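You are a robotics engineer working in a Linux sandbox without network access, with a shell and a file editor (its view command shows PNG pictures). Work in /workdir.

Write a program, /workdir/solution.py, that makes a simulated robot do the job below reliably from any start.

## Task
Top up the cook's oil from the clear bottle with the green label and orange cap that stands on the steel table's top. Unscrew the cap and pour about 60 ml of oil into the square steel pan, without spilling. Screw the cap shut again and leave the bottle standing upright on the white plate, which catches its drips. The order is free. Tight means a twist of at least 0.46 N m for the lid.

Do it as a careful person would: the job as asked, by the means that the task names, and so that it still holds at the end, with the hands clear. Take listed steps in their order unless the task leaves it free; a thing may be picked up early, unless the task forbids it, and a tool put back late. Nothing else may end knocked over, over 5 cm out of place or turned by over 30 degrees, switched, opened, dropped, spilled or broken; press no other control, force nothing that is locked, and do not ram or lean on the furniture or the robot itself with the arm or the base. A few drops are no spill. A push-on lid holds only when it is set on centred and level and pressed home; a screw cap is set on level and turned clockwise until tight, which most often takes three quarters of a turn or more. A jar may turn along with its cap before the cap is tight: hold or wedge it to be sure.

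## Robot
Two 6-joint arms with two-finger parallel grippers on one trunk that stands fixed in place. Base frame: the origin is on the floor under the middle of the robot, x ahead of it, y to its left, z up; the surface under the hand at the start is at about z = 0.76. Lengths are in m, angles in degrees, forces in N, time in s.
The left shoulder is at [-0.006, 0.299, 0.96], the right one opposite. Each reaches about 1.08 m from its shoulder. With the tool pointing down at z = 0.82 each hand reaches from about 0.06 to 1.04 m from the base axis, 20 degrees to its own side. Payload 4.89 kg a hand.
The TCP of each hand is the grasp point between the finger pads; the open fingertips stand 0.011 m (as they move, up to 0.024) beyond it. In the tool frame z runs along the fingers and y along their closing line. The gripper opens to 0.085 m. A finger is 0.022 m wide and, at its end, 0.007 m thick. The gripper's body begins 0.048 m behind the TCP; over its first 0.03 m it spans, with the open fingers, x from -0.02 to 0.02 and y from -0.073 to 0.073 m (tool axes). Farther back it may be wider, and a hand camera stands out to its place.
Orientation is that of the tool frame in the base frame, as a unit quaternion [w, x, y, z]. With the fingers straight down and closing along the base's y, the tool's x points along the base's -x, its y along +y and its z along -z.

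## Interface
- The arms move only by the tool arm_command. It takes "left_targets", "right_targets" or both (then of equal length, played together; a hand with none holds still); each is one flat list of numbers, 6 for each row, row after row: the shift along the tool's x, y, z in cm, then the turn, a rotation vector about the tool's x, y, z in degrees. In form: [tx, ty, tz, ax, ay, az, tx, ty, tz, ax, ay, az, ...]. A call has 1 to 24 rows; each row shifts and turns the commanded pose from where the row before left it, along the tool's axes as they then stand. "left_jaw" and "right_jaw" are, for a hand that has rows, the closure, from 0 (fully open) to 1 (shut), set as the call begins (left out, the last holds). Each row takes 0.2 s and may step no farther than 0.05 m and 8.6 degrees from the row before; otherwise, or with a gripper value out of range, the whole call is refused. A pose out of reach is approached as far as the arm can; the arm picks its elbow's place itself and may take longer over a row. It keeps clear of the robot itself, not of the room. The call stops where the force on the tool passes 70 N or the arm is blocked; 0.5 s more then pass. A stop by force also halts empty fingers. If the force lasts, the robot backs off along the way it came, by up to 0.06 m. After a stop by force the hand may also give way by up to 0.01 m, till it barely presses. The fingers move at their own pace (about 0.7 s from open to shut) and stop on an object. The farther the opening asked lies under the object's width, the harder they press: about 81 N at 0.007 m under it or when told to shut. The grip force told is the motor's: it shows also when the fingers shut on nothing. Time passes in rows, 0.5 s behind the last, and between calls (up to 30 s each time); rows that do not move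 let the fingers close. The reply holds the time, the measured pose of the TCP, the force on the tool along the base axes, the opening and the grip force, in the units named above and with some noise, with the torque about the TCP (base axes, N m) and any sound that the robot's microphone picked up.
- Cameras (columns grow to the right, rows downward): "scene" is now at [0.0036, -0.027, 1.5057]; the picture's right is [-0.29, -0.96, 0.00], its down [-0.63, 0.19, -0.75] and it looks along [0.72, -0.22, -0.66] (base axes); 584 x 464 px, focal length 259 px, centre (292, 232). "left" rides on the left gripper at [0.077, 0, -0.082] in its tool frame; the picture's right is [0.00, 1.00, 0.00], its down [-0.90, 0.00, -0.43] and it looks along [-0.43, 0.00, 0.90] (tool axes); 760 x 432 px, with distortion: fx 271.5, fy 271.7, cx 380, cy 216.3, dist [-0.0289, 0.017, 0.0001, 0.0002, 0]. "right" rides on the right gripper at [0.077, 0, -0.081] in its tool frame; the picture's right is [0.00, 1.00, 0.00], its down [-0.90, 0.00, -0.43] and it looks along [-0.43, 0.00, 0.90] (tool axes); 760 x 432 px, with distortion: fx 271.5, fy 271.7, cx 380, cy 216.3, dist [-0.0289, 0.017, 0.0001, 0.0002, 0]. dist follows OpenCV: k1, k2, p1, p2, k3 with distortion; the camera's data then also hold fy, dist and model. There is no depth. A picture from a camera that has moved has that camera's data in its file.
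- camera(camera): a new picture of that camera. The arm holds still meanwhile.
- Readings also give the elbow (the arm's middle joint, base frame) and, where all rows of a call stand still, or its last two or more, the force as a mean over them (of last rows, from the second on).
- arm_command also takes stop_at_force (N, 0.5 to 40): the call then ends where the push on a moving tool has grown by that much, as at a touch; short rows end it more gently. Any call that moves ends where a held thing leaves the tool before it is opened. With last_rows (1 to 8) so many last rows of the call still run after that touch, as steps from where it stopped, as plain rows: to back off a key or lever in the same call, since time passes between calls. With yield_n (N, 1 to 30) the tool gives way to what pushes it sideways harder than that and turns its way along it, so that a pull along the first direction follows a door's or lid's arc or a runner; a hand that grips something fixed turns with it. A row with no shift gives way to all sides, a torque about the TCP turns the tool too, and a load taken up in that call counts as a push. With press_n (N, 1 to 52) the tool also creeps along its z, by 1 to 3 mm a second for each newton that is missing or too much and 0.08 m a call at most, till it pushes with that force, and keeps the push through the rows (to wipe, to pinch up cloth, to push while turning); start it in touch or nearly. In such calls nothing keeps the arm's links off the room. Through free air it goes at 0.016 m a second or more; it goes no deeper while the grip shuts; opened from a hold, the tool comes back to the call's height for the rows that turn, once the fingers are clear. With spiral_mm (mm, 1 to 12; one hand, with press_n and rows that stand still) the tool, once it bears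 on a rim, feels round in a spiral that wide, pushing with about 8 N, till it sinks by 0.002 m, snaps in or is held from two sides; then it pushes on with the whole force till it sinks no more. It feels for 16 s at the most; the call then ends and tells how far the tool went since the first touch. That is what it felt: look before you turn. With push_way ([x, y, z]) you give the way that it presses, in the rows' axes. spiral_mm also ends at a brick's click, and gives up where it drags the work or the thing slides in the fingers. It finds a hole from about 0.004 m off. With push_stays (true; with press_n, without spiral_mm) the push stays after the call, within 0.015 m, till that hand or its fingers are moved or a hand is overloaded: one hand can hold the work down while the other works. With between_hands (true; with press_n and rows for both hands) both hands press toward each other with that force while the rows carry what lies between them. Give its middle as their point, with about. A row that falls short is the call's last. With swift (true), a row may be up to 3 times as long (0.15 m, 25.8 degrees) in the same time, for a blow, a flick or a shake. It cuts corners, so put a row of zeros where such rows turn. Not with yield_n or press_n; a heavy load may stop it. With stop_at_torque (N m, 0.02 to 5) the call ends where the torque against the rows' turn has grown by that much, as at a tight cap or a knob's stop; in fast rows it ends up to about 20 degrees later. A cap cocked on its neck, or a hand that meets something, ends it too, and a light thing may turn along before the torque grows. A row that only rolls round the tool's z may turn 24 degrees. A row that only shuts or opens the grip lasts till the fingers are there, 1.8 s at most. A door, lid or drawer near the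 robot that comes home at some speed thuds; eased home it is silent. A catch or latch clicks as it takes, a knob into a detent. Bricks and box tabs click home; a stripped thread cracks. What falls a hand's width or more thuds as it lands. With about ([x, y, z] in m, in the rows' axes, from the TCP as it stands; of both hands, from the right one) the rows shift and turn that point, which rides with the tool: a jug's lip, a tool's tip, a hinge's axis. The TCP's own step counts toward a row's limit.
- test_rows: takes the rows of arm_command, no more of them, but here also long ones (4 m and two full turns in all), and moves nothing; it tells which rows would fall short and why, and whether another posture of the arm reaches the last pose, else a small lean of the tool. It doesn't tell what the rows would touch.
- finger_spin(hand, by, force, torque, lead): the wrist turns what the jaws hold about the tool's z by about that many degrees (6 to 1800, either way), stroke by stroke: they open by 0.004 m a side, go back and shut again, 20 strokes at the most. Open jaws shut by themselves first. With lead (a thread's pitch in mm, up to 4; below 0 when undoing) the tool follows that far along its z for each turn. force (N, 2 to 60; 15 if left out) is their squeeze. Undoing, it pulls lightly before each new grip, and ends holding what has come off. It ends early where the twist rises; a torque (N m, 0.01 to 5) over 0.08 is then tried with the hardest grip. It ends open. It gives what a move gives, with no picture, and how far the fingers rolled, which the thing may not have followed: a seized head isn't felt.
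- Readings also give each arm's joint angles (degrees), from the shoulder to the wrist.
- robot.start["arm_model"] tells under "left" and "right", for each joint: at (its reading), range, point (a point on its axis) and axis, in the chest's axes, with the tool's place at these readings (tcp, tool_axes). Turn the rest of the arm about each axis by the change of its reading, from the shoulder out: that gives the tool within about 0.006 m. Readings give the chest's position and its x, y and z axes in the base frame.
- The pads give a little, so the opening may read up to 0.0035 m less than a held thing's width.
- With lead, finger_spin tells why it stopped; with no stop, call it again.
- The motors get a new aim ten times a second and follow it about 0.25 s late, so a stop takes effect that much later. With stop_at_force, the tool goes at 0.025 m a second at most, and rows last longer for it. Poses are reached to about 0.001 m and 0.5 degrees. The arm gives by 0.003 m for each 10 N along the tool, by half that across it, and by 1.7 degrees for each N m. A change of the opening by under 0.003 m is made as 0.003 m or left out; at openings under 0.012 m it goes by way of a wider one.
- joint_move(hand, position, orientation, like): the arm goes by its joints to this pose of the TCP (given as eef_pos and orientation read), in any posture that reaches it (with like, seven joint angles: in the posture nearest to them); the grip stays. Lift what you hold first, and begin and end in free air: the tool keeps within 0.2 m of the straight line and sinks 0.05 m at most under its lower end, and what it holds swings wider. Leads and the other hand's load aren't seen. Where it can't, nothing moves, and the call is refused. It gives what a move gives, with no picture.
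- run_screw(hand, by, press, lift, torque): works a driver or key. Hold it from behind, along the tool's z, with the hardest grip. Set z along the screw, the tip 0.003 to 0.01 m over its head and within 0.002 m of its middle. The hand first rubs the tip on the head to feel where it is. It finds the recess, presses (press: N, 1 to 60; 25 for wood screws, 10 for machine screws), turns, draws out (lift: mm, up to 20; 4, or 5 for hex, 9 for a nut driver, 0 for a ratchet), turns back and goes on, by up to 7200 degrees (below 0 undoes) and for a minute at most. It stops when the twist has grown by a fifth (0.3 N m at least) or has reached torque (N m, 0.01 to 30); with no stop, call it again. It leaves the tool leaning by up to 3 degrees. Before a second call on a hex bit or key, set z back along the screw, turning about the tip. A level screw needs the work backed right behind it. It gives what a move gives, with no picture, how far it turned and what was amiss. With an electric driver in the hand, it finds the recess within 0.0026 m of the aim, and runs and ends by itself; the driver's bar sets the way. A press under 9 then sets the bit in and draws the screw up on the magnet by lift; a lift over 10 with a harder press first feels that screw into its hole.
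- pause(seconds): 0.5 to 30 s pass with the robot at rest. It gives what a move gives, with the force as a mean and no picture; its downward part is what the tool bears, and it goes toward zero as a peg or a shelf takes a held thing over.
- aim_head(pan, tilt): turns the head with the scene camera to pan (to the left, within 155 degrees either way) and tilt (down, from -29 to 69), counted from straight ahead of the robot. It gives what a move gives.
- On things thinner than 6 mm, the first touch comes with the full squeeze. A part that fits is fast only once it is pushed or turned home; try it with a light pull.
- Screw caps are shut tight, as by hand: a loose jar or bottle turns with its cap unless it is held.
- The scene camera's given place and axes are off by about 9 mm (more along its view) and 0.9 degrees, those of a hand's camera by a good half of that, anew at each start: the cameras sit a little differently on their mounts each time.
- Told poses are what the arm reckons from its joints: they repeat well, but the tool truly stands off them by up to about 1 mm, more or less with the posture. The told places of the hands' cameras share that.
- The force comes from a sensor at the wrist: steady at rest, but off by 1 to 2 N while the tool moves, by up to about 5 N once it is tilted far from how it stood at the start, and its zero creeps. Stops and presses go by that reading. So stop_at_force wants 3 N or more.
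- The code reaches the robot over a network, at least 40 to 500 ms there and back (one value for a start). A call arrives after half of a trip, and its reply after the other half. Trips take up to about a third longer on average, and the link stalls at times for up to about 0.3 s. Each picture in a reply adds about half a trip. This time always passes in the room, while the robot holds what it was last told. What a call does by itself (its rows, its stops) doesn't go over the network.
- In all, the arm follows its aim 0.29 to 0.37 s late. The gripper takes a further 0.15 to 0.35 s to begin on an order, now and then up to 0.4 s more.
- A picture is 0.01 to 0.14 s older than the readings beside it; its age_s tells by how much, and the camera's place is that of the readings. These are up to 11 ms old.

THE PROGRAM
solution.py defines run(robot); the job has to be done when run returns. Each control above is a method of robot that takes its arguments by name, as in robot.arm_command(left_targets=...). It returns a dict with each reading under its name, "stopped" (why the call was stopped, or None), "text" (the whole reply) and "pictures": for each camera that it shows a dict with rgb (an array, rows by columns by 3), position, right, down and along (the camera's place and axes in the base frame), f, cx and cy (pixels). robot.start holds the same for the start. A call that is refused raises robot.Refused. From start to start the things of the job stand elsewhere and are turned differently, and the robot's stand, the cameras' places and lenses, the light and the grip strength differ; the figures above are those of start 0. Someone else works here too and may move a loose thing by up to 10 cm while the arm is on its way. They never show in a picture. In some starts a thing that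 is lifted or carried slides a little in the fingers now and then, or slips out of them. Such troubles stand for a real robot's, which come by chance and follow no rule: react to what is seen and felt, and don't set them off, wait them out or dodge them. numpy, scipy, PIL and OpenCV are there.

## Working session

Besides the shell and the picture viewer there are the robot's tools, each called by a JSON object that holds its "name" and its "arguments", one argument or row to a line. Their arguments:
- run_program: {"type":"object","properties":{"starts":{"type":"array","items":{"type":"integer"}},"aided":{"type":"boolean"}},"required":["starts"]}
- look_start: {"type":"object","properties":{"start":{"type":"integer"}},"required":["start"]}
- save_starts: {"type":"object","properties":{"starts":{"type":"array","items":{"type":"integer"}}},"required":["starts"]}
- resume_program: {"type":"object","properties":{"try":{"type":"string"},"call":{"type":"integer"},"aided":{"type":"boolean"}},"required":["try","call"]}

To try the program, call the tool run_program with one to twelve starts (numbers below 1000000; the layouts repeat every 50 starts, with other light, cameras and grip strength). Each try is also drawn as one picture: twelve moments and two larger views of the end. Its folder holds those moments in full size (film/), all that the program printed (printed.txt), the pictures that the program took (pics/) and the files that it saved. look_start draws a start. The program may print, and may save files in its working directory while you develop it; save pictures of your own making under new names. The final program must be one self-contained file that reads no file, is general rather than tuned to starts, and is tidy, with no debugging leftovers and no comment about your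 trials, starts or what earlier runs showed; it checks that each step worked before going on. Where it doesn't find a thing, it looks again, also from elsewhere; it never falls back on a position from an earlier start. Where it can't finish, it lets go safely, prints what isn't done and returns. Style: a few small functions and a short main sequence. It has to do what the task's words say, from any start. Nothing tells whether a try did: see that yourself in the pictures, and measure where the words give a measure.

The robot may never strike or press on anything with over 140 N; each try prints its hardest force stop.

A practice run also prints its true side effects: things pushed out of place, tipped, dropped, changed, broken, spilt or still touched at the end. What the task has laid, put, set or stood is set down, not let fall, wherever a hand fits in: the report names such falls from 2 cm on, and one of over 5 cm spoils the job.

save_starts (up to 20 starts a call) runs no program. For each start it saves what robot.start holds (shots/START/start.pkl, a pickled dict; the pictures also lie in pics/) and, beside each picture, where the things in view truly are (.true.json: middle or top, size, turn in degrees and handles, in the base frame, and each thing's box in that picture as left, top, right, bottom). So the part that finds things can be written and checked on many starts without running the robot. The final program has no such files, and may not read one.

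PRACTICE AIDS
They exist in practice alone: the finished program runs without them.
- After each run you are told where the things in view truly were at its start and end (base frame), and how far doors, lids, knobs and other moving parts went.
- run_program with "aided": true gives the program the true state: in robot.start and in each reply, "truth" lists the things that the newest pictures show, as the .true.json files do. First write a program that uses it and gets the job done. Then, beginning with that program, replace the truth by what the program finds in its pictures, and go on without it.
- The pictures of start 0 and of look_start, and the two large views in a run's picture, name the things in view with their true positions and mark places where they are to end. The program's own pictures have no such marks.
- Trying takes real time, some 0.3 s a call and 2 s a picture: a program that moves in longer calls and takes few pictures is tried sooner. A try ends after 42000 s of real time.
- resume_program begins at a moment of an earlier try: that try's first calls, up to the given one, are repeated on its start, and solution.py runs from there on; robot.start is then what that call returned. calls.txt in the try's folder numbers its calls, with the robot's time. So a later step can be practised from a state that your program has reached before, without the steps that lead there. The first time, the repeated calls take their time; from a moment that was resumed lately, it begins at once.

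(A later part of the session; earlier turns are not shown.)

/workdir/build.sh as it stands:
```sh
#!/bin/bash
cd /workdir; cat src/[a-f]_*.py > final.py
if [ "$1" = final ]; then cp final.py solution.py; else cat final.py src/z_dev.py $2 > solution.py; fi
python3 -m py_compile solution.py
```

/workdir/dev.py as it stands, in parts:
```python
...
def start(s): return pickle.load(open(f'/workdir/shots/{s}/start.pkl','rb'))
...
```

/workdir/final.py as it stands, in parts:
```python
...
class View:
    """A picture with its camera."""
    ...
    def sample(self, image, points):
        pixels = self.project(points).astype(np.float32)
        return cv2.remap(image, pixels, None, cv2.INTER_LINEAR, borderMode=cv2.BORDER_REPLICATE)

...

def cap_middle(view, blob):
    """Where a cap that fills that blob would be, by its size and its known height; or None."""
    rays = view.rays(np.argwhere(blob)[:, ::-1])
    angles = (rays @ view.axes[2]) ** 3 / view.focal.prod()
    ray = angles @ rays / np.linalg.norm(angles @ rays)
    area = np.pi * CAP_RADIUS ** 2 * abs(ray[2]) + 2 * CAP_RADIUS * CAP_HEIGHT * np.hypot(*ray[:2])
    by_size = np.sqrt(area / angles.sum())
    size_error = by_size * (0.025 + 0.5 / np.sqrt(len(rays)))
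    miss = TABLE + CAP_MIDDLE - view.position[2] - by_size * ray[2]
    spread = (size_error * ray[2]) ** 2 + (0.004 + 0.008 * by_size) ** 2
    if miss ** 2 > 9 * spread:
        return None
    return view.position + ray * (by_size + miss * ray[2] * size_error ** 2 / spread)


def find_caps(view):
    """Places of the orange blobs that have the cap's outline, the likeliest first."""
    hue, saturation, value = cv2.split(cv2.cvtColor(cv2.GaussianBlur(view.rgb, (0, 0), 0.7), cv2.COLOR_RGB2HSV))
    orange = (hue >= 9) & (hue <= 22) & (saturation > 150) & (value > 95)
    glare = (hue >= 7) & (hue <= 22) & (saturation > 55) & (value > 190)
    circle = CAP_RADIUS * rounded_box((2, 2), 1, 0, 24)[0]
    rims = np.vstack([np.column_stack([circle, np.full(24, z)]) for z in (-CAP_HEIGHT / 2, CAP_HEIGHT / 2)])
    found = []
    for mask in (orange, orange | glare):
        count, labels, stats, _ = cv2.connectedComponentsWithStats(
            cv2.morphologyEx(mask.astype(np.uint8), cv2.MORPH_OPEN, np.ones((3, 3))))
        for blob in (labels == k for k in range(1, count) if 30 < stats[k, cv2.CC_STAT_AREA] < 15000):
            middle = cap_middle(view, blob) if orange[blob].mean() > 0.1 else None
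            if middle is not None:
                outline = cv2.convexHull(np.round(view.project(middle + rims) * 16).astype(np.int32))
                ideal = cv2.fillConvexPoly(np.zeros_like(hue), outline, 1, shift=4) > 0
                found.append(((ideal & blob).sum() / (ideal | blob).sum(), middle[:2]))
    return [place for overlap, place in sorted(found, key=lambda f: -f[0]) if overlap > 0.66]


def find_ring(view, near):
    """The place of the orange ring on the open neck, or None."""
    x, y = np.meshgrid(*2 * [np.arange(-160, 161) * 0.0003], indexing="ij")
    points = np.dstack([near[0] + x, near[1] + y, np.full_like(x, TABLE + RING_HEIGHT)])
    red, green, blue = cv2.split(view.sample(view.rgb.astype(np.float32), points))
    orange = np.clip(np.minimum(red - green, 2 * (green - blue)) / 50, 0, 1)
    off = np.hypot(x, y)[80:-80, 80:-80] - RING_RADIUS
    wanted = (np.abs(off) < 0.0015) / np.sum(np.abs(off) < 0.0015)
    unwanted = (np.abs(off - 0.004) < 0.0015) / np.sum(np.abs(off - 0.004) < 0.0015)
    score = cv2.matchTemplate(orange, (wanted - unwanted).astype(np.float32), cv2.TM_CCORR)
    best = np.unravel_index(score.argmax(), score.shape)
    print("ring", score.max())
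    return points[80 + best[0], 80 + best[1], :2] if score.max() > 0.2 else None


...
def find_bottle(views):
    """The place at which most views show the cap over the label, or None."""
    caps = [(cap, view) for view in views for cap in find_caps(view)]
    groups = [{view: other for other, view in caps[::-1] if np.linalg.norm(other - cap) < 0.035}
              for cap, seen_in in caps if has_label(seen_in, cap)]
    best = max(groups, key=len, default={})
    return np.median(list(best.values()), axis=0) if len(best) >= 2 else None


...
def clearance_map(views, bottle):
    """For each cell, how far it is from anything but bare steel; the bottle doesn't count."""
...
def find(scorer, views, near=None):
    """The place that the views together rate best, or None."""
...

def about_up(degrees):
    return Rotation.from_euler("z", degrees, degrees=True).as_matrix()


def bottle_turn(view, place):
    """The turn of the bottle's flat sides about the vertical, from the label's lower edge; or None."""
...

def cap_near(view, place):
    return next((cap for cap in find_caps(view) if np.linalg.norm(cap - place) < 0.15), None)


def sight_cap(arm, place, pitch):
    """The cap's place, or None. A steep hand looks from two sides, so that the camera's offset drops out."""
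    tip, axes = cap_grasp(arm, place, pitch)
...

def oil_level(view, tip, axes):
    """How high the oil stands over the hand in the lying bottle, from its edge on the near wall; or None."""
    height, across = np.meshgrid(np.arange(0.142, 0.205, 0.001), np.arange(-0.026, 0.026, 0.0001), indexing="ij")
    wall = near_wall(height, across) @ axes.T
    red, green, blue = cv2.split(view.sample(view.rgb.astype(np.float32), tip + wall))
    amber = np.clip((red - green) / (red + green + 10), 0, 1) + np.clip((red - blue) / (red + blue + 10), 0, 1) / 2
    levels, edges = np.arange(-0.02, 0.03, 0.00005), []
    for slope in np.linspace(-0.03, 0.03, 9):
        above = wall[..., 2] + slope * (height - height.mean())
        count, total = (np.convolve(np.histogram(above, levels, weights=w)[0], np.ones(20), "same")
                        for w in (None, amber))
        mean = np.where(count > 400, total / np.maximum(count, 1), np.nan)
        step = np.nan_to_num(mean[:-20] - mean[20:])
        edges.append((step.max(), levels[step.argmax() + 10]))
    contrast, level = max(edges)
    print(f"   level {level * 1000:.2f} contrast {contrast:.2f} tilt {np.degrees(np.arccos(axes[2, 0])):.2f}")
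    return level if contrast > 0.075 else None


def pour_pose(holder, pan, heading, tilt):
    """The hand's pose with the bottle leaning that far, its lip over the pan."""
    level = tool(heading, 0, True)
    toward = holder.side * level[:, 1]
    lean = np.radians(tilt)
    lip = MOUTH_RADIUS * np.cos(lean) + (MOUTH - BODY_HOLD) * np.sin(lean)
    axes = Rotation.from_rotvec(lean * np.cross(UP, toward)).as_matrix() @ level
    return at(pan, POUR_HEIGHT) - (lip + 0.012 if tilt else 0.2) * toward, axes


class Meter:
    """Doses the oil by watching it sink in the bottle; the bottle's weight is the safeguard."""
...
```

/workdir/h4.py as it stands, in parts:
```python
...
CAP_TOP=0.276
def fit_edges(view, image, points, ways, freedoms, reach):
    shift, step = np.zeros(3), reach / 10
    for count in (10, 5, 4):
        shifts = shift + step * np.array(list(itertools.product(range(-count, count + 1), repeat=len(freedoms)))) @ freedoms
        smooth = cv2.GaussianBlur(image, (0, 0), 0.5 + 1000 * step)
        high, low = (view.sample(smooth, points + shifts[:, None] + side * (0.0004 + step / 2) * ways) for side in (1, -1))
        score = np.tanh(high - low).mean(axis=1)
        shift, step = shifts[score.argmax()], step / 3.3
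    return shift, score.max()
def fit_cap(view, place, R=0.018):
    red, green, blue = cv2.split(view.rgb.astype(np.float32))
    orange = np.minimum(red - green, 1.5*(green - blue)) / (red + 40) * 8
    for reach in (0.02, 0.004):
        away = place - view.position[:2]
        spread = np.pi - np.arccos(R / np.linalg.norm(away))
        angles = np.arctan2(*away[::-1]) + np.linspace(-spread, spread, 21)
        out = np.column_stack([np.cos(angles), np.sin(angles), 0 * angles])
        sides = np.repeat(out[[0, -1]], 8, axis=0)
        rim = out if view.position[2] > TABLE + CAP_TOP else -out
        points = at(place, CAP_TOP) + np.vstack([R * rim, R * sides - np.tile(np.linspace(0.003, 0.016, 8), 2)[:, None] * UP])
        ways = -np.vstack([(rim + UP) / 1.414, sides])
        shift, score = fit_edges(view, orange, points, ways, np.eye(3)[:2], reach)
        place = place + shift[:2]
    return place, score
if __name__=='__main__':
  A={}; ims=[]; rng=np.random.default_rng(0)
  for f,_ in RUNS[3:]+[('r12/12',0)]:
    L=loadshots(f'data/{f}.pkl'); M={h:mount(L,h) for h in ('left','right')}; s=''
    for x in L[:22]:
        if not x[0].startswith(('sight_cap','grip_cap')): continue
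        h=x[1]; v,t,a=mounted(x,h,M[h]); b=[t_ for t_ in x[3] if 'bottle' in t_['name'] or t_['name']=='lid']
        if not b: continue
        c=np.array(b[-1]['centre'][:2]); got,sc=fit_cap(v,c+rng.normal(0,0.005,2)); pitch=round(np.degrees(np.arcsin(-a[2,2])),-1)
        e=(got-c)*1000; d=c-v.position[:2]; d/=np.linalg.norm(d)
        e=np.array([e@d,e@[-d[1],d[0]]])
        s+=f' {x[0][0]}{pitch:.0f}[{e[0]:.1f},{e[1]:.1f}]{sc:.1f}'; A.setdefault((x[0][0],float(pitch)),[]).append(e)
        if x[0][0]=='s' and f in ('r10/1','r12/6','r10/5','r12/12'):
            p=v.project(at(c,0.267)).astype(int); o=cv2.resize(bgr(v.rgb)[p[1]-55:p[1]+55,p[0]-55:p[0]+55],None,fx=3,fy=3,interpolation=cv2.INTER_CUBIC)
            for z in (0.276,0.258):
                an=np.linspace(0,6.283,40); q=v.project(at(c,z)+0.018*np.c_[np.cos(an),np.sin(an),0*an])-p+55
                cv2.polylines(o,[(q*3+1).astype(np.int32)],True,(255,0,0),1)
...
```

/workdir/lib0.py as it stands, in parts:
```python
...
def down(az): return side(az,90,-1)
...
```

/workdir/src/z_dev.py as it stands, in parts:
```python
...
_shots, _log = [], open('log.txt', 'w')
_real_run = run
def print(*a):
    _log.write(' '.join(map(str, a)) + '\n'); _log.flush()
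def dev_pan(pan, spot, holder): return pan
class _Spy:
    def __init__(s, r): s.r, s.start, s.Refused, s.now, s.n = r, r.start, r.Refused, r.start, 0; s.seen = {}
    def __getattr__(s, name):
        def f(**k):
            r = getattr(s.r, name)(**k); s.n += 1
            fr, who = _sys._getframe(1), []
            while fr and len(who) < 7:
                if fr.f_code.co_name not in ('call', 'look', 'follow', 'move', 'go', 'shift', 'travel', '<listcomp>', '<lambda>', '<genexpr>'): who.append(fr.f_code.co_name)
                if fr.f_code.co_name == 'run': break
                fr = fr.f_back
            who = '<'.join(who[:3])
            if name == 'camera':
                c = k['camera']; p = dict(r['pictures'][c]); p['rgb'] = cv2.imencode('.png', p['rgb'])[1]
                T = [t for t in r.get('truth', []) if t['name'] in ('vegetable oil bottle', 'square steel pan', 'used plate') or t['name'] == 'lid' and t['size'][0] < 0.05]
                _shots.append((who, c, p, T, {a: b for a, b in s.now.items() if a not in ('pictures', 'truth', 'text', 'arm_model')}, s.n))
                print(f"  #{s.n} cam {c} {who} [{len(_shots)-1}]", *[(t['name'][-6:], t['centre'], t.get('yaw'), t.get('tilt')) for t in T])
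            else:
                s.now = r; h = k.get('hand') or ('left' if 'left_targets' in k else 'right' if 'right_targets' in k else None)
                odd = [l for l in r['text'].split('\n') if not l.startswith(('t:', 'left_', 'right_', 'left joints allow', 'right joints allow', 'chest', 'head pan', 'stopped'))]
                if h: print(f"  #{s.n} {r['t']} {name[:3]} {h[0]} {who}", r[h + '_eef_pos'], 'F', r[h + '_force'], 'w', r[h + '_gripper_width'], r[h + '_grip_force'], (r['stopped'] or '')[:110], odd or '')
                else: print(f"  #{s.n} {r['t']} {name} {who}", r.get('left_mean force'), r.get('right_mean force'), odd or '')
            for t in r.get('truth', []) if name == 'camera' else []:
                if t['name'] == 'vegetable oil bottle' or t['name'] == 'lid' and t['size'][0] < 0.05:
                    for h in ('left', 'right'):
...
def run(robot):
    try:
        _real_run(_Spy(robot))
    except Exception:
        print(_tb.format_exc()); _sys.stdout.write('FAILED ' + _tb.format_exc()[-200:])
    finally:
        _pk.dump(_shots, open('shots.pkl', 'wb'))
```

```bash
cd /workdir; cat > src/a_head.py <<'E'
"""Top up the pan with oil from the bottle, cap it again and stand it on the plate."""
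import contextlib
import itertools

import cv2
import numpy as np
from scipy.optimize import least_squares
from scipy.spatial.transform import Rotation

UP = np.array([0.0, 0.0, 1.0])
TABLE = 0.76
DOSE = 60.0     # ml

# Sizes of the things, in m; the bottle's heights count from its foot.
MOUTH, MOUTH_RADIUS = 0.273, 0.011
CAP_TOP, CAP_MIDDLE, CAP_RADIUS, CAP_HEIGHT = 0.276, 0.263, 0.018, 0.026
RING_HEIGHT, RING_RADIUS = 0.2535, 0.0165       # the orange ring that stays on the neck
HALF_WIDTH, SQUARENESS = 0.038, 3.2             # the body's section is a superellipse
LABEL_FOOT = 0.055
PAN_OPENING, PAN_RIM, PAN_RADIUS = (0.146, 0.130), 0.10, 0.11
PLATE_RADIUS, PLATE_RIM, PLATE_FLOOR = 0.084, 0.019, 0.006

# Heights at which the fingers meet the cap and the body, and that of the hand that pours.
CAP_HOLD, BODY_HOLD, POUR_HEIGHT = 0.268, 0.125, 0.19

# A finger pad's outline in the tool's frame: each edge's ends, its lighter side and how many points it gets.
PAD_EDGES = (((0.008, 0, 0.011), (-0.007, 0, 0.011), (0, -1, 0), 12),
             ((-0.011, 0, 0.007), (-0.011, 0, -0.025), (0, -1, 0), 12),
             ((0.011, 0.0013, 0.008), (0.011, 0.0013, -0.025), (0, 1, 0), 12),
             ((-0.011, 0.0005, -0.0265), (-0.011, 0.003, -0.0265), (0, 0, -1), 3))

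# The map of the table, seen from above.
CELL = 0.004
MAP_X, MAP_Y = np.meshgrid(np.arange(0.08, 1.28, CELL), np.arange(-0.72, 0.72, CELL), indexing="ij")


class Trouble(Exception):
    """A step has failed."""


class Slipped(Trouble):
    """A held thing has left the fingers."""


def about_up(degrees):
    return Rotation.from_euler("z", degrees, degrees=True).as_matrix()


def at(place, height):
    return np.array([place[0], place[1], TABLE + height])


def apart(one, other):
    return np.linalg.norm(one - other, axis=-1)
E
python3 - <<'E'
s=open('/workdir/src/b_see.py').read()
s=s.replace('''def about_up(degrees):
    return Rotation.from_euler("z", degrees, degrees=True).as_matrix()


''','')
s=s.replace('''    print("ring", score.max())\n''','')
s=s.replace('''def cap_middle(view, blob):''','''def fit_edges(view, image, points, ways, freedoms, reach):
    """The shift that lays the points onto edges where the image rises along the ways, and its score up to 1."""
    shift, step = np.zeros(3), reach / 12
    for count in (12, 5, 4):
        grid = np.array(list(itertools.product(range(-count, count + 1), repeat=freedoms)))
        shifts = shift + step * grid @ np.eye(3)[:freedoms]
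        smooth = cv2.GaussianBlur(image, (0, 0), 0.5 + 1000 * step)
        high, low = (view.sample(smooth, points + shifts[:, None] + side * (0.0004 + step / 2) * ways)
                     for side in (1, -1))
        score = np.tanh(high - low).mean(axis=1)
        shift, step = shifts[score.argmax()], step / 3.2
    return shift, score.max()


def fit_pads(views, tip, axes, opening):
    """How far the finger pads show off their true place in the last of these hand views, and the fit's score."""
    gray = 2 * np.mean([np.log(view.rgb.mean(axis=2, dtype=np.float32) + 10) for view in views], axis=0)
    points = np.vstack([np.linspace(one, other, count) for one, other, _, count in PAD_EDGES]) + [0, opening / 2, 0]
    ways = np.vstack([count * [way] for _, _, way, count in PAD_EDGES])
    points, ways = (np.vstack([part, part * [1, -1, 1]]) @ axes.T for part in (points, ways))
    return fit_edges(views[-1], gray, tip + points, ways, 3, 0.02)


def fit_cap(view, place):
    """The cap's exact place, from the outline of its top and its sides."""
    red, green, blue = cv2.split(view.rgb.astype(np.float32))
    orange = 8 * np.minimum(red - green, 1.5 * (green - blue)) / (red + 40)
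    for reach in (0.012, 0.004):
        away = place - view.position[:2]
        spread = np.pi - np.arccos(min(CAP_RADIUS / np.linalg.norm(away), 1))
        angles = np.arctan2(*away[::-1]) + np.linspace(-spread, spread, 21)
        out = np.column_stack([np.cos(angles), np.sin(angles), 0 * angles])
        rim = out if view.position[2] > TABLE + CAP_TOP else -out
        sides, depths = np.repeat(out[[0, -1]], 8, axis=0), np.tile(np.linspace(0.003, 0.016, 8), 2)
        points = at(place, CAP_TOP) + np.vstack([CAP_RADIUS * rim, CAP_RADIUS * sides - depths[:, None] * UP])
        place = place + fit_edges(view, orange, points, -np.vstack([(rim + UP) / 2 ** 0.5, sides]), 2, reach)[0][:2]
    return place


def cap_middle(view, blob):''')
s=s.replace("for mask in (orange, orange | glare):","for mask in (orange, orange & (hue <= 18), orange | glare):")
s=s.replace("np.linalg.norm(other - cap) < 0.035","apart(other, cap) < 0.035")
s=s.replace('''def find_ring(view, near):''','''def cap_near(view, place):
    """The exact place of the cap that shows near that place, or None."""
    return next((fit_cap(view, cap) for cap in find_caps(view) if apart(cap, place) < 0.15), None)


def find_ring(view, near):''')
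s+='''

def oil_level(view, tip, axes):
    """How high the oil stands over the hand in the lying bottle, from its edge on the near wall; or None."""
    height, across = np.meshgrid(np.arange(0.142, 0.2, 0.001), np.arange(-0.026, 0.026, 0.0001), indexing="ij")
    half = np.interp(height, (0.19, 0.2), (HALF_WIDTH, 0.0355))
    depth = (half ** SQUARENESS - np.abs(across) ** SQUARENESS) ** (1 / SQUARENESS)
    wall = np.dstack([height - BODY_HOLD, across, -depth]) @ axes.T
    red, green, blue = cv2.split(view.sample(view.rgb.astype(np.float32), tip + wall))
    amber = np.clip((red - green) / (red + green + 10), 0, 1) + np.clip((red - blue) / (red + blue + 10), 0, 1) / 2
    levels, edges = np.arange(-0.02, 0.03, 0.00005), []
    for slope in np.linspace(-0.03, 0.03, 9):
        above = wall[..., 2] + slope * (height - height.mean())
        count, total = (np.convolve(np.histogram(above, levels, weights=weights)[0], np.ones(20), "same")
                        for weights in (None, amber))
        mean = np.where(count > 400, total / np.maximum(count, 1), np.nan)
        step = np.nan_to_num(mean[:-20] - mean[20:])
        edges.append((step.max(), levels[step.argmax() + 10]))
    contrast, level = max(edges)
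    return level if contrast > 0.05 else None


def oil_volume(view, tip, axes):
    """The ml in the lying bottle, taken as a cylinder; or None."""
    level, radius, stations = oil_level(view, tip, axes), 0.0425, np.linspace(-0.13, 0.12, 50)
    if level is None:
        return None
    depth = np.clip((level - stations * axes[2, 0]) / radius, -1, 1)
    return 1e6 * np.ptp(stations) * radius ** 2 * np.mean(np.arccos(-depth) + depth * np.sqrt(1 - depth ** 2))
'''
open('/workdir/src/b_see.py','w').write(s)
E
cat > src/c_arm.py <<'E'


# ---------------------------------------------------------------- moving

def tool(azimuth, pitch=90.0, camera_up=False):
    """Tool axes for fingers that point that way and that far down, closing horizontally."""
    return Rotation.from_euler("ZYZ", [azimuth, 90 + pitch, 180 * camera_up], degrees=True).as_matrix()


class Rig:
    """The robot with its newest readings."""

    def __init__(self, robot):
        self.robot, self.now = robot, robot.start
        self.left, self.right = self.arms = Arm(self, "left"), Arm(self, "right")

    def call(self, control, **arguments):
        self.now = getattr(self.robot, control)(**arguments)
        return self.now

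    def look(self, camera):
        return View(self.robot.camera(camera=camera)["pictures"][camera])


class Arm:
    """One arm: its kinematics, its camera and its moves."""

    FLIPPED = np.array([0, 40, 0, 100, 50, -85, 0.0])   # joint angles with the wrist over a level hand

    def __init__(self, rig, name):
        self.rig, self.name, self.side = rig, name, 1 if name == "left" else -1
        model, chest = rig.now["arm_model"][name], np.array(rig.now["chest position"])
        self.home, self.limits = np.array(model["at"]), np.array(model["range"])
        self.points, self.axes = np.array(model["point"]) + chest, np.array(model["axis"])
        self.tip, self.tip_axes = np.array(model["tcp"]) + chest, np.array(model["tool_axes"]).T
        self.base = self.points[0, :2]
        view, (tip, axes) = View(rig.now["pictures"][name]), self.pose()
        self.eye, self.eye_axes = (view.position - tip) @ axes, view.axes @ axes

    def read(self, what):
        return np.array(self.rig.now[f"{self.name}_{what}"])

    def pose(self):
        return self.read("eef_pos"), Rotation.from_quat(np.roll(self.read("orientation"), -1)).as_matrix()

    def holds(self):
        return self.read("gripper_width") > 0.025 and self.read("grip_force") > 10

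    def look(self):
        view, (tip, axes) = self.rig.look(self.name), self.pose()
        view.position, view.axes = tip + axes @ self.eye, self.eye_axes @ axes.T
        return view

    def calibrate(self):
        """Correct the camera's place on the hand by the outline of the open fingers."""
        views = []
        for x, pitch in ((0.5, 90), (0.55, 110), (0.4, 70), (0.35, 100), (0.6, 100), (0.45, 115)):
            self.go(at((x, 0.25 * self.side), 0.5), tool(0, pitch))
            views.append(self.look())
            if len(views) >= 3:
                shift, score = fit_pads(views, *self.pose(), self.read("gripper_width"))
                if score > 0.6:
                    break
        self.eye = self.eye - shift @ self.pose()[1]

    def bearing(self, place):
        return np.degrees(np.arctan2(*(place[:2] - self.base)[::-1]))

    def solve(self, position, axes, joints):
        """Joint angles near the given ones for that pose, with room to spare; or None."""
        for _ in range(40):
            turns = Rotation.from_rotvec(self.axes * np.radians(joints - self.home)[:, None]).as_matrix()
            spin, shift, points, ways = np.eye(3), np.zeros(3), [], []
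            for point, axis, turn in zip(self.points, self.axes, turns):
                points.append(spin @ point + shift)
                ways.append(spin @ axis)
                spin, shift = spin @ turn, shift + spin @ (point - turn @ point)
            tip = spin @ self.tip + shift
            error = np.r_[position - tip, Rotation.from_matrix(axes @ (spin @ self.tip_axes).T).as_rotvec()]
            if np.abs(error).max() < 0.001:
                return joints if 14 < joints[3] < 150 and 20 < abs(joints[5]) < 160 else None
            jacobian = np.hstack([np.cross(ways, tip - points), ways]).T
            step = jacobian.T @ np.linalg.solve(jacobian @ jacobian.T + 1e-4 * np.eye(6), error)
            joints = np.clip(joints + np.degrees(step) * min(1, 0.4 / np.abs(step).max()), *self.limits.T)
        return None

    def reaches(self, positions, axes, flipped=False):
        return all(self.solve(p, axes, self.FLIPPED if flipped else self.home) is not None for p in positions)

    def play(self, rows, **options):
        """Play rows of shifts and turns; tell why they stopped short, if they did."""
        held = self.holds()
        reply = self.rig.call("arm_command", **{f"{self.name}_targets": np.ravel(rows).tolist()}, **options)
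        if held and not self.holds():
            raise Slipped(f"the {self.name} hand has lost its hold")
        return reply["stopped"]

    def follow(self, poses, step=0.04, turn=8.0, **options):
        """Go through the poses in straight lines; tell why it stopped short, if it did."""
        rows, (here, facing) = [], self.pose()
        for position, axes in poses:
            swing = Rotation.from_matrix(facing.T @ axes).as_rotvec()
            count = int(max(apart(position, here) / step, np.degrees(np.linalg.norm(swing)) / turn)) + 1
            for k in range(count):
                now = facing @ Rotation.from_rotvec(swing * k / count).as_matrix()
                rows.append(np.r_[now.T @ (position - here) * 100, np.degrees(swing)] / count)
            here, facing = position, axes
        for part in np.array_split(rows, (len(rows) + 23) // 24):
            if stopped := self.play(part, **options):
                return stopped
        return "it fell short" if apart(self.pose()[0], here) > 0.008 else None

    def travel(self, poses, **options):
        """Go through the poses, and insist on arriving."""
        if stopped := self.follow(poses, **options):
            raise Trouble(f"the {self.name} arm stopped: {stopped}")

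    def go(self, position, axes=None, **options):
        self.travel([(position, self.pose()[1] if axes is None else axes)], **options)

    def shift(self, by, **options):
        self.go(self.pose()[0] + by, **options)

    def feel(self, position, step=0.003, force=4):
        """Creep toward that place; tell whether something was touched on the way."""
        return bool(self.follow([(position, self.pose()[1])], step=step, stop_at_force=force))

    def swing(self, position, axes, flipped):
        """Go by the joints, into the one or the other posture of the wrist."""
        like = self.FLIPPED if flipped else self.home
        joints = self.solve(position, axes, like)
        self.rig.call("joint_move", hand=self.name, position=position.tolist(),
                      orientation=np.roll(Rotation.from_matrix(axes).as_quat(), 1).tolist(),
                      like=(like if joints is None else joints).tolist())

    def jaw(self, closure):
        """Set the fingers and return their opening."""
        self.rig.call("arm_command", **{f"{self.name}_targets": [0.0] * 18, f"{self.name}_jaw": closure})
        return self.read("gripper_width")

    def release(self, back=0.08):
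        self.jaw(0.0)
        self.shift(-back * self.pose()[1][:, 2], step=0.02)

    def park(self):
        """Up and out of the other arm's way, fingers down."""
        (here, axes), place = self.pose(), at((0.45, 0.3 * self.side), 0.5)
        if here[2] < TABLE + 0.4:
            self.follow([(at(here[:2] + 0.04 * (self.base - here[:2]), 0.42), axes)])
        if self.read("joint angles")[5] < 0:
            self.swing(place, tool(0), flipped=False)
        elif apart(here, place) > 0.01:
            self.go(place, tool(0))
E
cat > src/d_job.py <<'E'


# ---------------------------------------------------------------- finding and planning

class Scene:
    """Where the things are and where the table is free."""

    def __init__(self, rig):
        self.rig = rig
        self.survey([View(picture) for picture in rig.robot.start["pictures"].values()])

    def survey(self, views):
        """Add views from more and more places till all three things are found."""
        for x, y, pitch in ((0.42, 0.2, 75), (0.5, 0.2, 58), (0.3, 0.3, 90), (0.65, 0.35, 70)):
            for arm in self.rig.arms:
                arm.go(at((x, y * arm.side), 0.51), tool(0, pitch))
                views.append(arm.look())
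            if len(views) > 5:
                self.bottle, self.pan, self.plate = find_bottle(views), find(pan_score, views), find(plate_score, views)
                if not any(thing is None for thing in (self.bottle, self.pan, self.plate)):
                    self.clearance = clearance_map(views, self.bottle)
                    return
        raise Trouble("the bottle, the pan and the plate were not all found")

    def survey_anew(self):
        for arm in self.rig.arms:
            arm.park()
        self.survey([self.rig.look("scene"), self.rig.left.look(), self.rig.right.look()])

    def room(self, places):
        """The free radius round these places."""
        rows, columns = np.moveaxis(np.round((places - [MAP_X[0, 0], MAP_Y[0, 0]]) / CELL).astype(int), -1, 0)
        return self.clearance[np.clip(rows, 0, MAP_X.shape[0] - 1), np.clip(columns, 0, MAP_X.shape[1] - 1)]

    def gap(self, places):
        """How far these places keep from the pan and the plate."""
        return np.minimum(apart(places, self.plate) - PLATE_RADIUS, apart(places, self.pan) - PAN_RADIUS - 0.03)

    def floor(self, place):
        return PLATE_FLOOR if apart(place, self.plate) < 0.06 else 0.0

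    def route(self, arm, start, goal):
        """A corner on the best way for the bottle, and how high to carry it."""
        corners = np.dstack([MAP_X, MAP_Y])[::5, ::5].reshape(-1, 1, 2)
        corners = corners[apart(corners[:, 0], arm.base) < max(apart(start, arm.base), apart(goal, arm.base), 0.7)]
        share = np.linspace(0, 1, 25)[:, None]
        ways = np.concatenate([start + share * (corners - start), corners + share * (goal - corners)], axis=1)
        steps = np.linalg.norm(np.gradient(ways, axis=1), axis=2)
        from_pan = apart(ways, self.pan) - PAN_RADIUS
        room = np.where(apart(ways, self.plate) < 0.12, 0.06, self.room(ways))
        cost = steps * (1 + 100 * np.maximum(0.08 - room, 0) + 1000 * np.maximum(0.075 - from_pan, 0))
        best = cost.sum(axis=1).argmin()
        lift = 0.13 if from_pan[best].min() < 0.06 else 0.08 if room[best].min() < 0.05 else 0.04
        return corners[best, 0], lift


def watch(arm, scorer, place):
    """Bring the hand's camera to where it sees the thing at that place well; return where the thing is now."""
    for back, height, swing, pitch in ((0.17, 0.42, 0, 70), (0.2, 0.5, 30, 62), (0.2, 0.5, -30, 62)):
        axes = tool(arm.bearing(place) + swing, pitch)
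        arm.follow([(at(place - back * axes[:2, 2] / np.linalg.norm(axes[:2, 2]), height), axes)])
        if (found := find(scorer, [arm.look()], place)) is not None:
            return found
    raise Trouble("the pan or the plate was not found again")


def choose_work_spot(scene, holder, capper):
    """A free place between pan and plate that both hands reach, and the holder's heading there."""
    places = np.dstack([MAP_X, MAP_Y])[::4, ::4].reshape(-1, 2)
    from_middle = apart(places, (scene.pan + scene.plate) / 2)
    room = np.minimum(scene.room(places), scene.gap(places))
    fit = (room > 0.06) & (from_middle < 0.35) & (apart(places, capper.base) < 0.78)
    cost = from_middle - 4 * np.minimum(room, 0.11)
    for spot in places[fit][np.argsort(cost[fit])]:
        if not capper.reaches([at(spot, CAP_HOLD + 0.12)], tool(capper.bearing(spot))):
            continue
        for heading in -holder.side * np.array([45, 60, 30, 75]):
            axes = tool(heading, 0, True)
            back = at(spot, BODY_HOLD) - 0.14 * axes[:, 2]
            if holder.reaches([at(spot, BODY_HOLD), back, back + 0.3 * UP], axes, flipped=True):
                return spot, heading
    raise Trouble("there is no free place that both hands reach")


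# ---------------------------------------------------------------- carrying the bottle by its cap

def cap_grasp(arm, place, pitch):
    axes = tool(arm.bearing(place), pitch)
    return at(place, CAP_HOLD) - 0.008 * axes[2, 2] ** 2 * axes[:, 2], axes


def choose_carrier(rig, start, goal):
    """The arm that reaches the cap at both places with the steepest hand, and that pitch."""
    arms = sorted(rig.arms, key=lambda arm: max(apart(start, arm.base), apart(goal, arm.base)))
    for pitch, arm in itertools.product((90, 70, 55, 40, 30, 20), arms):
        grasps = [cap_grasp(arm, place, pitch) for place in (start, goal)]
        if all(arm.reaches([tip, tip + 0.08 * UP, tip - 0.1 * axes[:, 2]], axes) for tip, axes in grasps):
            return arm, pitch
    raise Trouble("the bottle is out of reach")


def sight_cap(arm, scene, pitch):
    """Come near the cap, looking at it on the way; tell whether it is seen, and where it was expected."""
    for back, over in ((0.1 + 0.08 * np.cos(np.radians(pitch)), 0.08 * (pitch < 60)), (0.075, 0.0)):
        tip, axes = cap_grasp(arm, scene.bottle, pitch)
        arm.go(tip - back * axes[:, 2] + over * UP, axes)
        seen = cap_near(arm.look(), scene.bottle)
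        if seen is None:
            return None
        moved, scene.bottle = apart(seen, scene.bottle), seen
        if moved > 0.02:
            return False
    return True


def grip_cap(arm, scene, pitch):
    """Close the hand on the cap; tell whether that worked."""
    sighted = sight_cap(arm, scene, pitch)
    if sighted:
        tip, axes = cap_grasp(arm, scene.bottle, pitch)
        arm.go(tip - 0.05 * axes[:, 2], axes, step=0.02)
        if not arm.feel(tip, step=0.005, force=5) and 0.031 < arm.jaw(1.0) < 0.041:
            return True
        arm.release()
    elif sighted is None:
        arm.shift(-0.05 * arm.pose()[1][:, 2])
        scene.survey_anew()
    return False


def take_by_cap(rig, scene, goal):
    """Close a hand on the cap; return that arm and its pitch."""
    for _ in range(6):
        arm, pitch = choose_carrier(rig, scene.bottle, goal)
        (rig.left if arm is rig.right else rig.right).park()
        if grip_cap(arm, scene, pitch):
            return arm, pitch
    raise Trouble("the cap could not be grasped")


def set_down(arm, height):
    """Lower the bottle till it is borne; tell whether that was with the hand at the expected height."""
    x, y, last = arm.pose()[0]
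    while arm.feel(np.array([x, y, height - 0.015])):
        now = arm.pose()[0][2]
        if now < height + 0.003 or now > last - 0.002:
            return abs(now - height) < 0.003
        last = now
    raise Trouble("nothing bears the bottle")


def carry(rig, scene, goal):
    """Stand the bottle at the goal, or back where it was if the ground there feels wrong; tell which."""
    arm, pitch = take_by_cap(rig, scene, goal)
    corner, lift = scene.route(arm, scene.bottle, goal)
    way = [(tip + lift * UP, axes) for tip, axes in (cap_grasp(arm, p, pitch) for p in (scene.bottle, corner, goal))]
    height, arrived = arm.pose()[0][2], False
    with contextlib.suppress(Slipped):
        arm.go(*way[0], step=0.015)
        arm.travel(way[1:], step=0.02, turn=4)
        arrived = set_down(arm, height + scene.floor(goal) - scene.floor(scene.bottle))
        if not arrived:
            arm.go(*way[-1], step=0.015)
            arm.travel(way[-2::-1], step=0.02, turn=4)
            set_down(arm, height)
    arm.release()
    return arrived


def bring_to_work(rig, scene, holder, capper):
    """Stand the bottle on a free place that both hands reach; return the holder's heading there."""
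    for _ in range(5):
        spot, heading = choose_work_spot(scene, holder, capper)
        arrived = carry(rig, scene, spot)
        scene.survey_anew()
        if arrived and apart(scene.bottle, spot) < 0.04 and scene.gap(spot) > 0.04:
            return heading
    raise Trouble("the bottle could not be brought to a free place")


def stand_on_plate(rig, scene, arm):
    """Carry the bottle to the plate's middle, till that arm's camera shows it there."""
    for _ in range(5):
        goal = scene.plate = watch(arm, plate_score, scene.plate)
        if carry(rig, scene, goal):
            for each in rig.arms:
                each.park()
            scene.plate = watch(arm, plate_score, goal)
            cap = cap_near(arm.look(), goal)
            if apart(scene.plate, goal) < 0.02 and cap is not None and apart(cap, goal) < 0.03:
                return
        scene.survey_anew()
    raise Trouble("the bottle does not stand on the plate")


# ---------------------------------------------------------------- holding the bottle, and its cap

def square_up(scene, holder, capper, heading):
    """The capper turns the bottle till its flat sides lie along the holder's heading."""
    tip, axes = capper.pose()[0], tool(heading, 0, True)
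    for back in (0.14, 0.14, 0.12, 0.16, 0.14, 0.13):
        holder.go(at(scene.bottle, BODY_HOLD) - back * axes[:, 2], axes)
        turn = bottle_turn(holder.look(), scene.bottle)
        off = 15 if turn is None else (heading - turn + 45) % 90 - 45
        if abs(off) < 2.5:
            return
        capper.go(tip, about_up(off) @ capper.pose()[1], turn=4)
    raise Trouble("the bottle's flat sides were not found")


def grip_body(holder):
    """Close on the thin bottle by steps, only as hard as it needs."""
    for closure in (0.12, 0.16, 0.2, 0.24, 0.28):
        holder.jaw(closure)
        if holder.read("grip_force") > 24:
            return
    raise Trouble("the bottle's body could not be grasped")


def hold_bottle(scene, holder, capper, heading):
    """End with the capper on the cap and the holder on the body."""
    axes = tool(heading, 0, True)
    back = at(scene.bottle, BODY_HOLD) - 0.14 * axes[:, 2]
    capper.park()
    holder.park()
    holder.swing(back + 0.3 * UP, axes, flipped=True)
    holder.go(back, step=0.025)
    if not any(grip_cap(capper, scene, 90) for _ in range(3)):
        raise Trouble("the cap could not be grasped")
    square_up(scene, holder, capper, heading)
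    holder.go(at(scene.bottle, BODY_HOLD) - 0.07 * axes[:, 2], axes, step=0.02)
    holder.go(at(scene.bottle, BODY_HOLD), axes, step=0.005, stop_at_force=8)
    grip_body(holder)


def sight_ring(capper, tip, axes):
    """Where the neck's ring shows from a little over and beside the cap's seat."""
    for over, aside in ((0.05, 0.025), (0.07, 0.045), (0.04, 0.01), (0.06, 0.07)):
        capper.go(tip + over * UP - aside * axes[:, 0], axes, step=0.02)
        if (ring := find_ring(capper.look(), tip[:2])) is not None:
            return ring
    raise Trouble("the bottle's neck was not seen")


def unscrew(capper):
    """Take the cap off; return the hand's pose at which it came off, and where the neck shows from there."""
    for _ in range(3):
        reply = capper.rig.call("finger_spin", hand=capper.name, by=-720, force=40, torque=1.5, lead=-3)
        if "come off" in (reply["stopped"] or "") and capper.holds():
            tip, axes = capper.pose()
            capper.shift(0.05 * UP, step=0.01)
            return tip, axes, sight_ring(capper, tip, axes)
    raise Trouble("the cap did not come off")


def tighten(capper):
    """Turn the seated cap; tell whether it ran down its thread and then got tight."""
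    rolled = 0
    for _ in range(2):
        reply = capper.rig.call("finger_spin", hand=capper.name, by=900, force=30, torque=0.7, lead=3)
        rolled += reply["fingers rolled"]
        if reply["stopped"]:
            return "torque asked" in reply["stopped"] and rolled > 180
    return False


def screw_on(capper, seat):
    for _ in range(3):
        tip, axes, ring = seat
        capper.go(tip + 0.07 * UP, axes)
        tip = tip + np.r_[sight_ring(capper, tip, axes) - ring, 0]
        capper.travel([(tip + 0.04 * UP, axes), (tip + 0.02 * UP, axes)], step=0.02)
        if not capper.feel(tip - 0.02 * UP, step=0.002):
            continue
        if tighten(capper):
            return capper.release(0.07)
        seat = unscrew(capper)
    raise Trouble("the cap did not get tight")
E
cat > src/e_pour.py <<'E'


# ---------------------------------------------------------------- pouring

class Meter:
    """Doses the oil by watching it sink in the lying bottle."""

    FIRST_TILT = 72.0

    def __init__(self, holder):
        self.holder, self.tilt = holder, self.FIRST_TILT

    @staticmethod
    def running_tilt(oil):
        """The tilt at which that many ml reach the lip."""
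        return 102.5 - oil / 45.7

    def read(self, tilt):
        """Roll the hand to that tilt and return the ml seen in the bottle, or None."""
        count = int(abs(tilt - self.tilt) / 3) + 1
        self.holder.play(count * [0, 0, 0, 0, 0, self.holder.side * (tilt - self.tilt) / count])
        self.tilt = tilt
        return oil_volume(self.holder.look(), *self.holder.pose())

    def measure(self, tilts):
        readings = [oil for tilt in tilts if (oil := self.read(tilt)) is not None]
        if len(readings) < 2:
            raise Trouble("the oil's level was not seen")
        return np.median(readings)

    def approach(self):
        """Lean on till the oil is near the lip; return a few tilts at which it doesn't run yet."""
        for tilt in np.arange(self.tilt, 95, 2):
            oil = self.read(tilt)
            if oil is not None and tilt > self.running_tilt(oil) - 3.5:
                return self.running_tilt(oil) - np.array([2.5, 2, 1.5, 1])
            if oil is None and tilt >= 80:
                break
        raise Trouble("the oil's level was not seen")

    def drain(self, oil, goal):
        """Keep a thin stream running till the oil is about to be down to the goal."""
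        tilt, last, flow = self.running_tilt(oil) - 0.2, None, 0.0
        while tilt < self.running_tilt(goal) + 3 and (oil := self.read(tilt)) is not None:
            now = self.holder.rig.now["t"]
            if last:
                flow = np.clip((last[0] - oil) / (now - last[1]), 0, 8)
            if oil - 1.2 * flow < goal:
                return
            too_slow = last and flow < 0.8 + (oil - goal) / 20
            tilt, last = (tilt + 0.3, None) if too_slow else (tilt, (oil, now))

    def dose(self, pan_stays):
        """Pour, measure, and add what is missing; return the ml poured, or None if the pan was moved first."""
        marks = self.approach()
        oil = full = self.measure(marks)
        if not pan_stays():
            return None
        goal = full - DOSE + 2
        for attempt in range(4):
            self.drain(oil, goal - 3 * attempt)
            oil = self.measure(marks)
            if full - oil > DOSE - 6:
                break
        return full - oil


def pour_pose(holder, pan, heading, tilt):
    """The hand's pose with the bottle leaning that far, its lip over the pan."""
    level = tool(heading, 0, True)
    lean = np.radians(tilt)
    lip = MOUTH_RADIUS * np.cos(lean) + (MOUTH - BODY_HOLD) * np.sin(lean)
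    back = max(lip + 0.012, 0.2 - 0.04 * tilt / 60)
    return at(pan, POUR_HEIGHT) - back * holder.side * level[:, 1], level @ about_up(holder.side * tilt)


def way_to_pan(scene, holder):
    """The stages that take the held bottle from the table to the pan and lean it there, each a list of poses."""
    spot, level = holder.pose()
    for heading in -holder.side * np.array([30, 20, 45, 10, 60, 0]):
        upright, *leaning = (pour_pose(holder, scene.pan, heading, tilt) for tilt in (0, 30, 55, Meter.FIRST_TILT, 90))
        if all(holder.reaches([tip], axes, flipped=True) for tip, axes in (upright, leaning[-1])):
            corner, lift = scene.route(holder, spot[:2], upright[0][:2])
            return ([(at(spot, BODY_HOLD + lift), level)],
                    [(at(corner, BODY_HOLD + lift), level), (at(upright[0], BODY_HOLD + lift), upright[1]), upright],
                    leaning[:-1])
    raise Trouble("the pan is out of reach")


def serve(scene, holder, capper):
    """Take the open bottle to the pan, pour and bring it back; return the ml, or None if the pan was moved."""
    def pan_stays():
        pan = find(pan_score, [capper.look()], scene.pan)
        return pan is not None and apart(pan, scene.pan) < 0.018

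    (spot, level), passed, poured = holder.pose(), [], None
    for stage in way_to_pan(scene, holder):
        holder.travel(stage, step=0.015, turn=4)
        passed += stage
        if not pan_stays():
            break
    else:
        try:
            poured = Meter(holder).dose(pan_stays)
        except Slipped:
            raise
        except Trouble as trouble:
            print("The pouring was broken off:", trouble)
            poured = 0.0
    holder.travel(passed[::-1], step=0.015, turn=4)
    set_down(holder, spot[2])
    holder.jaw(0.0)
    holder.go(spot, level)
    grip_body(holder)
    return poured


def pour(scene, holder, capper):
    """Pour while the capper watches the pan; return the ml poured."""
    for _ in range(4):
        scene.pan = watch(capper, pan_score, scene.pan)
        if (poured := serve(scene, holder, capper)) is not None:
            return poured
    return 0.0
E
cat > src/f_main.py <<'E'


# ---------------------------------------------------------------- the job

def let_go(rig):
    """Lower what a hand still holds till it is borne, and take the hands away."""
    for arm in sorted(rig.arms, key=lambda arm: arm.pose()[0][2]):
        with contextlib.suppress(Trouble, rig.robot.Refused):
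            if arm.holds():
                arm.feel(at(arm.pose()[0], 0.02), step=0.005)
            if arm.read("gripper_width") < 0.08 or arm.pose()[0][2] < TABLE + 0.3:
                arm.release(0.12)
        with contextlib.suppress(Trouble, rig.robot.Refused):
            arm.park()


def run(robot):
    rig, undone = Rig(robot), ["pouring the oil", "shutting the cap", "standing the bottle on the plate"]
    try:
        for arm in rig.arms:
            arm.calibrate()
        scene = Scene(rig)
        holder, capper = (rig.right, rig.left) if scene.plate[1] < scene.pan[1] else (rig.left, rig.right)
        heading = bring_to_work(rig, scene, holder, capper)
        hold_bottle(scene, holder, capper, heading)
        seat = unscrew(capper)
        poured = pour(scene, holder, capper)
        print(f"Poured about {poured:.0f} ml.")
        if abs(poured - DOSE) < 15:
            undone.remove("pouring the oil")
        screw_on(capper, seat)
        undone.remove("shutting the cap")
        holder.release(0.14)
        capper.park()
        holder.park()
        stand_on_plate(rig, scene, holder)
        undone.remove("standing the bottle on the plate")
    except (Trouble, robot.Refused) as trouble:
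        print("Stopped:", trouble)
    let_go(rig)
    print("Not done: " + ", ".join(undone) + "." if undone else "Done.")
E
python3 - <<'E'
s=open('/workdir/src/z_dev.py').read()
s=s.replace('''def print(*a):
    _log.write(' '.join(map(str, a)) + '\\n'); _log.flush()
def dev_pan(pan, spot, holder): return pan
''','''def print(*a):
    t = ' '.join(map(str, a)) + '\\n'; _log.write(t); _log.flush()
    if t.startswith(('Poured', 'Stopped', 'Not done', 'Done', 'The pour', '  SLID', '  MOVED')): _sys.stdout.write(t)
def _wrap(name, owner=None):
    f = getattr(owner, name) if owner else globals()[name]
    def g(*a, **k):
        r = f(*a, **k)
        x = ''
        if name == 'read': x = f'aim {a[1]:.2f} tilt {np.degrees(np.arccos(a[0].holder.pose()[1][2, 0])):.2f} t {a[0].holder.rig.now["t"]}'
        if name == 'find': x = a[0].__name__
        if name == 'survey': x = (a[0].bottle, a[0].pan, a[0].plate, len(a[1]))
        if name == 'calibrate': x = a[0].eye
        if name == 'choose_carrier': print('=', name, r[0].name, r[1])
        else: print('=', name, r if not isinstance(r, float) else round(r, 4), x)
        return r
    setattr(owner, name, g) if owner else globals().__setitem__(name, g)
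for _n in 'fit_pads cap_near find_ring find bottle_turn choose_work_spot choose_carrier set_down carry tighten'.split(): _wrap(_n)
for _n in 'read measure approach'.split(): _wrap(_n, Meter)
_wrap('survey', Scene); _wrap('route', Scene); _wrap('calibrate', Arm)
''')
s=s.replace("('call', 'look', 'follow', 'move', 'go', 'shift', 'travel',","('call', 'look', 'follow', 'play', 'g', 'feel', 'go', 'shift', 'travel',")
s=s.replace("""*[(t['name'][-6:], t['centre'], t.get('yaw'), t.get('tilt')) for t in T])""","""*[f"{t['name'][-3:]}{t['centre']} {t.get('yaw')} {t.get('tilt')}" for t in T])""")
s=s.replace("""        _pk.dump(_shots, open('shots.pkl', 'wb'))""","""        _pk.dump(_shots, open('shots.pkl', 'wb'))""")
open('/workdir/src/z_dev.py','w').write(s)
E
cat > x_table.py <<'E'
_pp, _serve = pour_pose, serve
def serve(scene, holder, capper):
    global _spot
    _spot = holder.pose()[0][:2]
    return _serve(scene, holder, capper)
def pour_pose(holder, pan, heading, tilt): return _pp(holder, _spot, heading, tilt)
E
./build.sh dev; python3 -m pyflakes final.py 2>&1 | head; wc -l final.py; awk 'length>120' final.py
```

```text
python3.13: No module named pyflakes
950 final.py
```

```bash
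cd /workdir; wc -l src/*.py final.py solution.py; tail -45 src/z_dev.py | cut -c1-200; python3 -c "
import ast;ast.parse(open('solution.py').read());print('ok')"
```

```text
    54 src/a_head.py
   300 src/b_see.py
   153 src/c_arm.py
   278 src/d_job.py
   124 src/e_pour.py
    41 src/f_main.py
    69 src/z_dev.py
   950 final.py
  1019 solution.py
  2988 total
_wrap('survey', Scene); _wrap('route', Scene); _wrap('calibrate', Arm)
class _Spy:
    def __init__(s, r): s.r, s.start, s.Refused, s.now, s.n = r, r.start, r.Refused, r.start, 0; s.seen = {}
    def __getattr__(s, name):
        def f(**k):
            r = getattr(s.r, name)(**k); s.n += 1
            fr, who = _sys._getframe(1), []
            while fr and len(who) < 7:
                if fr.f_code.co_name not in ('call', 'look', 'follow', 'play', 'g', 'feel', 'go', 'shift', 'travel', '<listcomp>', '<lambda>', '<genexpr>'): who.append(fr.f_code.co_name)
                if fr.f_code.co_name == 'run': break
                fr = fr.f_back
            who = '<'.join(who[:3])
            if name == 'camera':
                c = k['camera']; p = dict(r['pictures'][c]); p['rgb'] = cv2.imencode('.png', p['rgb'])[1]
                T = [t for t in r.get('truth', []) if t['name'] in ('vegetable oil bottle', 'square steel pan', 'used plate') or t['name'] == 'lid' and t['size'][0] < 0.05]
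                _shots.append((who, c, p, T, {a: b for a, b in s.now.items() if a not in ('pictures', 'truth', 'text', 'arm_model')}, s.n))
                print(f"  #{s.n} cam {c} {who} [{len(_shots)-1}]", *[f"{t['name'][-3:]}{t['centre']} {t.get('yaw')} {t.get('tilt')}" for t in T])
            else:
                s.now = r; h = k.get('hand') or ('left' if 'left_targets' in k else 'right' if 'right_targets' in k else None)
                odd = [l for l in r['text'].split('\n') if not l.startswith(('t:', 'left_', 'right_', 'left joints allow', 'right joints allow', 'chest', 'head pan', 'stopped'))]
                if h: print(f"  #{s.n} {r['t']} {name[:3]} {h[0]} {who}", r[h + '_eef_pos'], 'F', r[h + '_force'], 'w', r[h + '_gripper_width'], r[h + '_grip_force'], (r['stopped'] or '')[:110], odd o
                else: print(f"  #{s.n} {r['t']} {name} {who}", r.get('left_mean force'), r.get('right_mean force'), odd or '')
            for t in r.get('truth', []) if name == 'camera' else []:
                if t['name'] == 'vegetable oil bottle' or t['name'] == 'lid' and t['size'][0] < 0.05:
                    for h in ('left', 'right'):
                        if 0.02 < s.now[h + '_gripper_width'] < 0.08 and (s.now[h + '_gripper_width'] < 0.05) == (t['name'] == 'lid'):
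                            rel = (t['centre'] - np.array(s.now[h + '_eef_pos'])) @ Rotation.from_quat(np.roll(s.now[h + '_orientation'], -1)).as_matrix()
                            o = s.seen.setdefault(h, rel)
                            if np.linalg.norm(o - rel) > 0.0035: print('  SLID', h, t['name'], o, rel); s.seen[h] = rel
            if name == 'finger_spin': s.seen.pop(k['hand'], None)
            for h in ('left', 'right'):
                if h + '_jaw' in k: s.seen.pop(h, None)
            for t in r.get('truth', []):
                if t['name'] in ('square steel pan', 'used plate'):
                    o = s.seen.setdefault(t['name'], t['centre'])
                    if np.linalg.norm(np.subtract(o, t['centre'])) > 0.004: print('  MOVED', t['name'], o, t['centre']); s.seen[t['name']] = t['centre']
            return r
        return f
def run(robot):
    try:
        _real_run(_Spy(robot))
    except Exception:
        print(_tb.format_exc()); _sys.stdout.write('FAILED ' + _tb.format_exc()[-200:])
    finally:
        _pk.dump(_shots, open('shots.pkl', 'wb'))
ok
```

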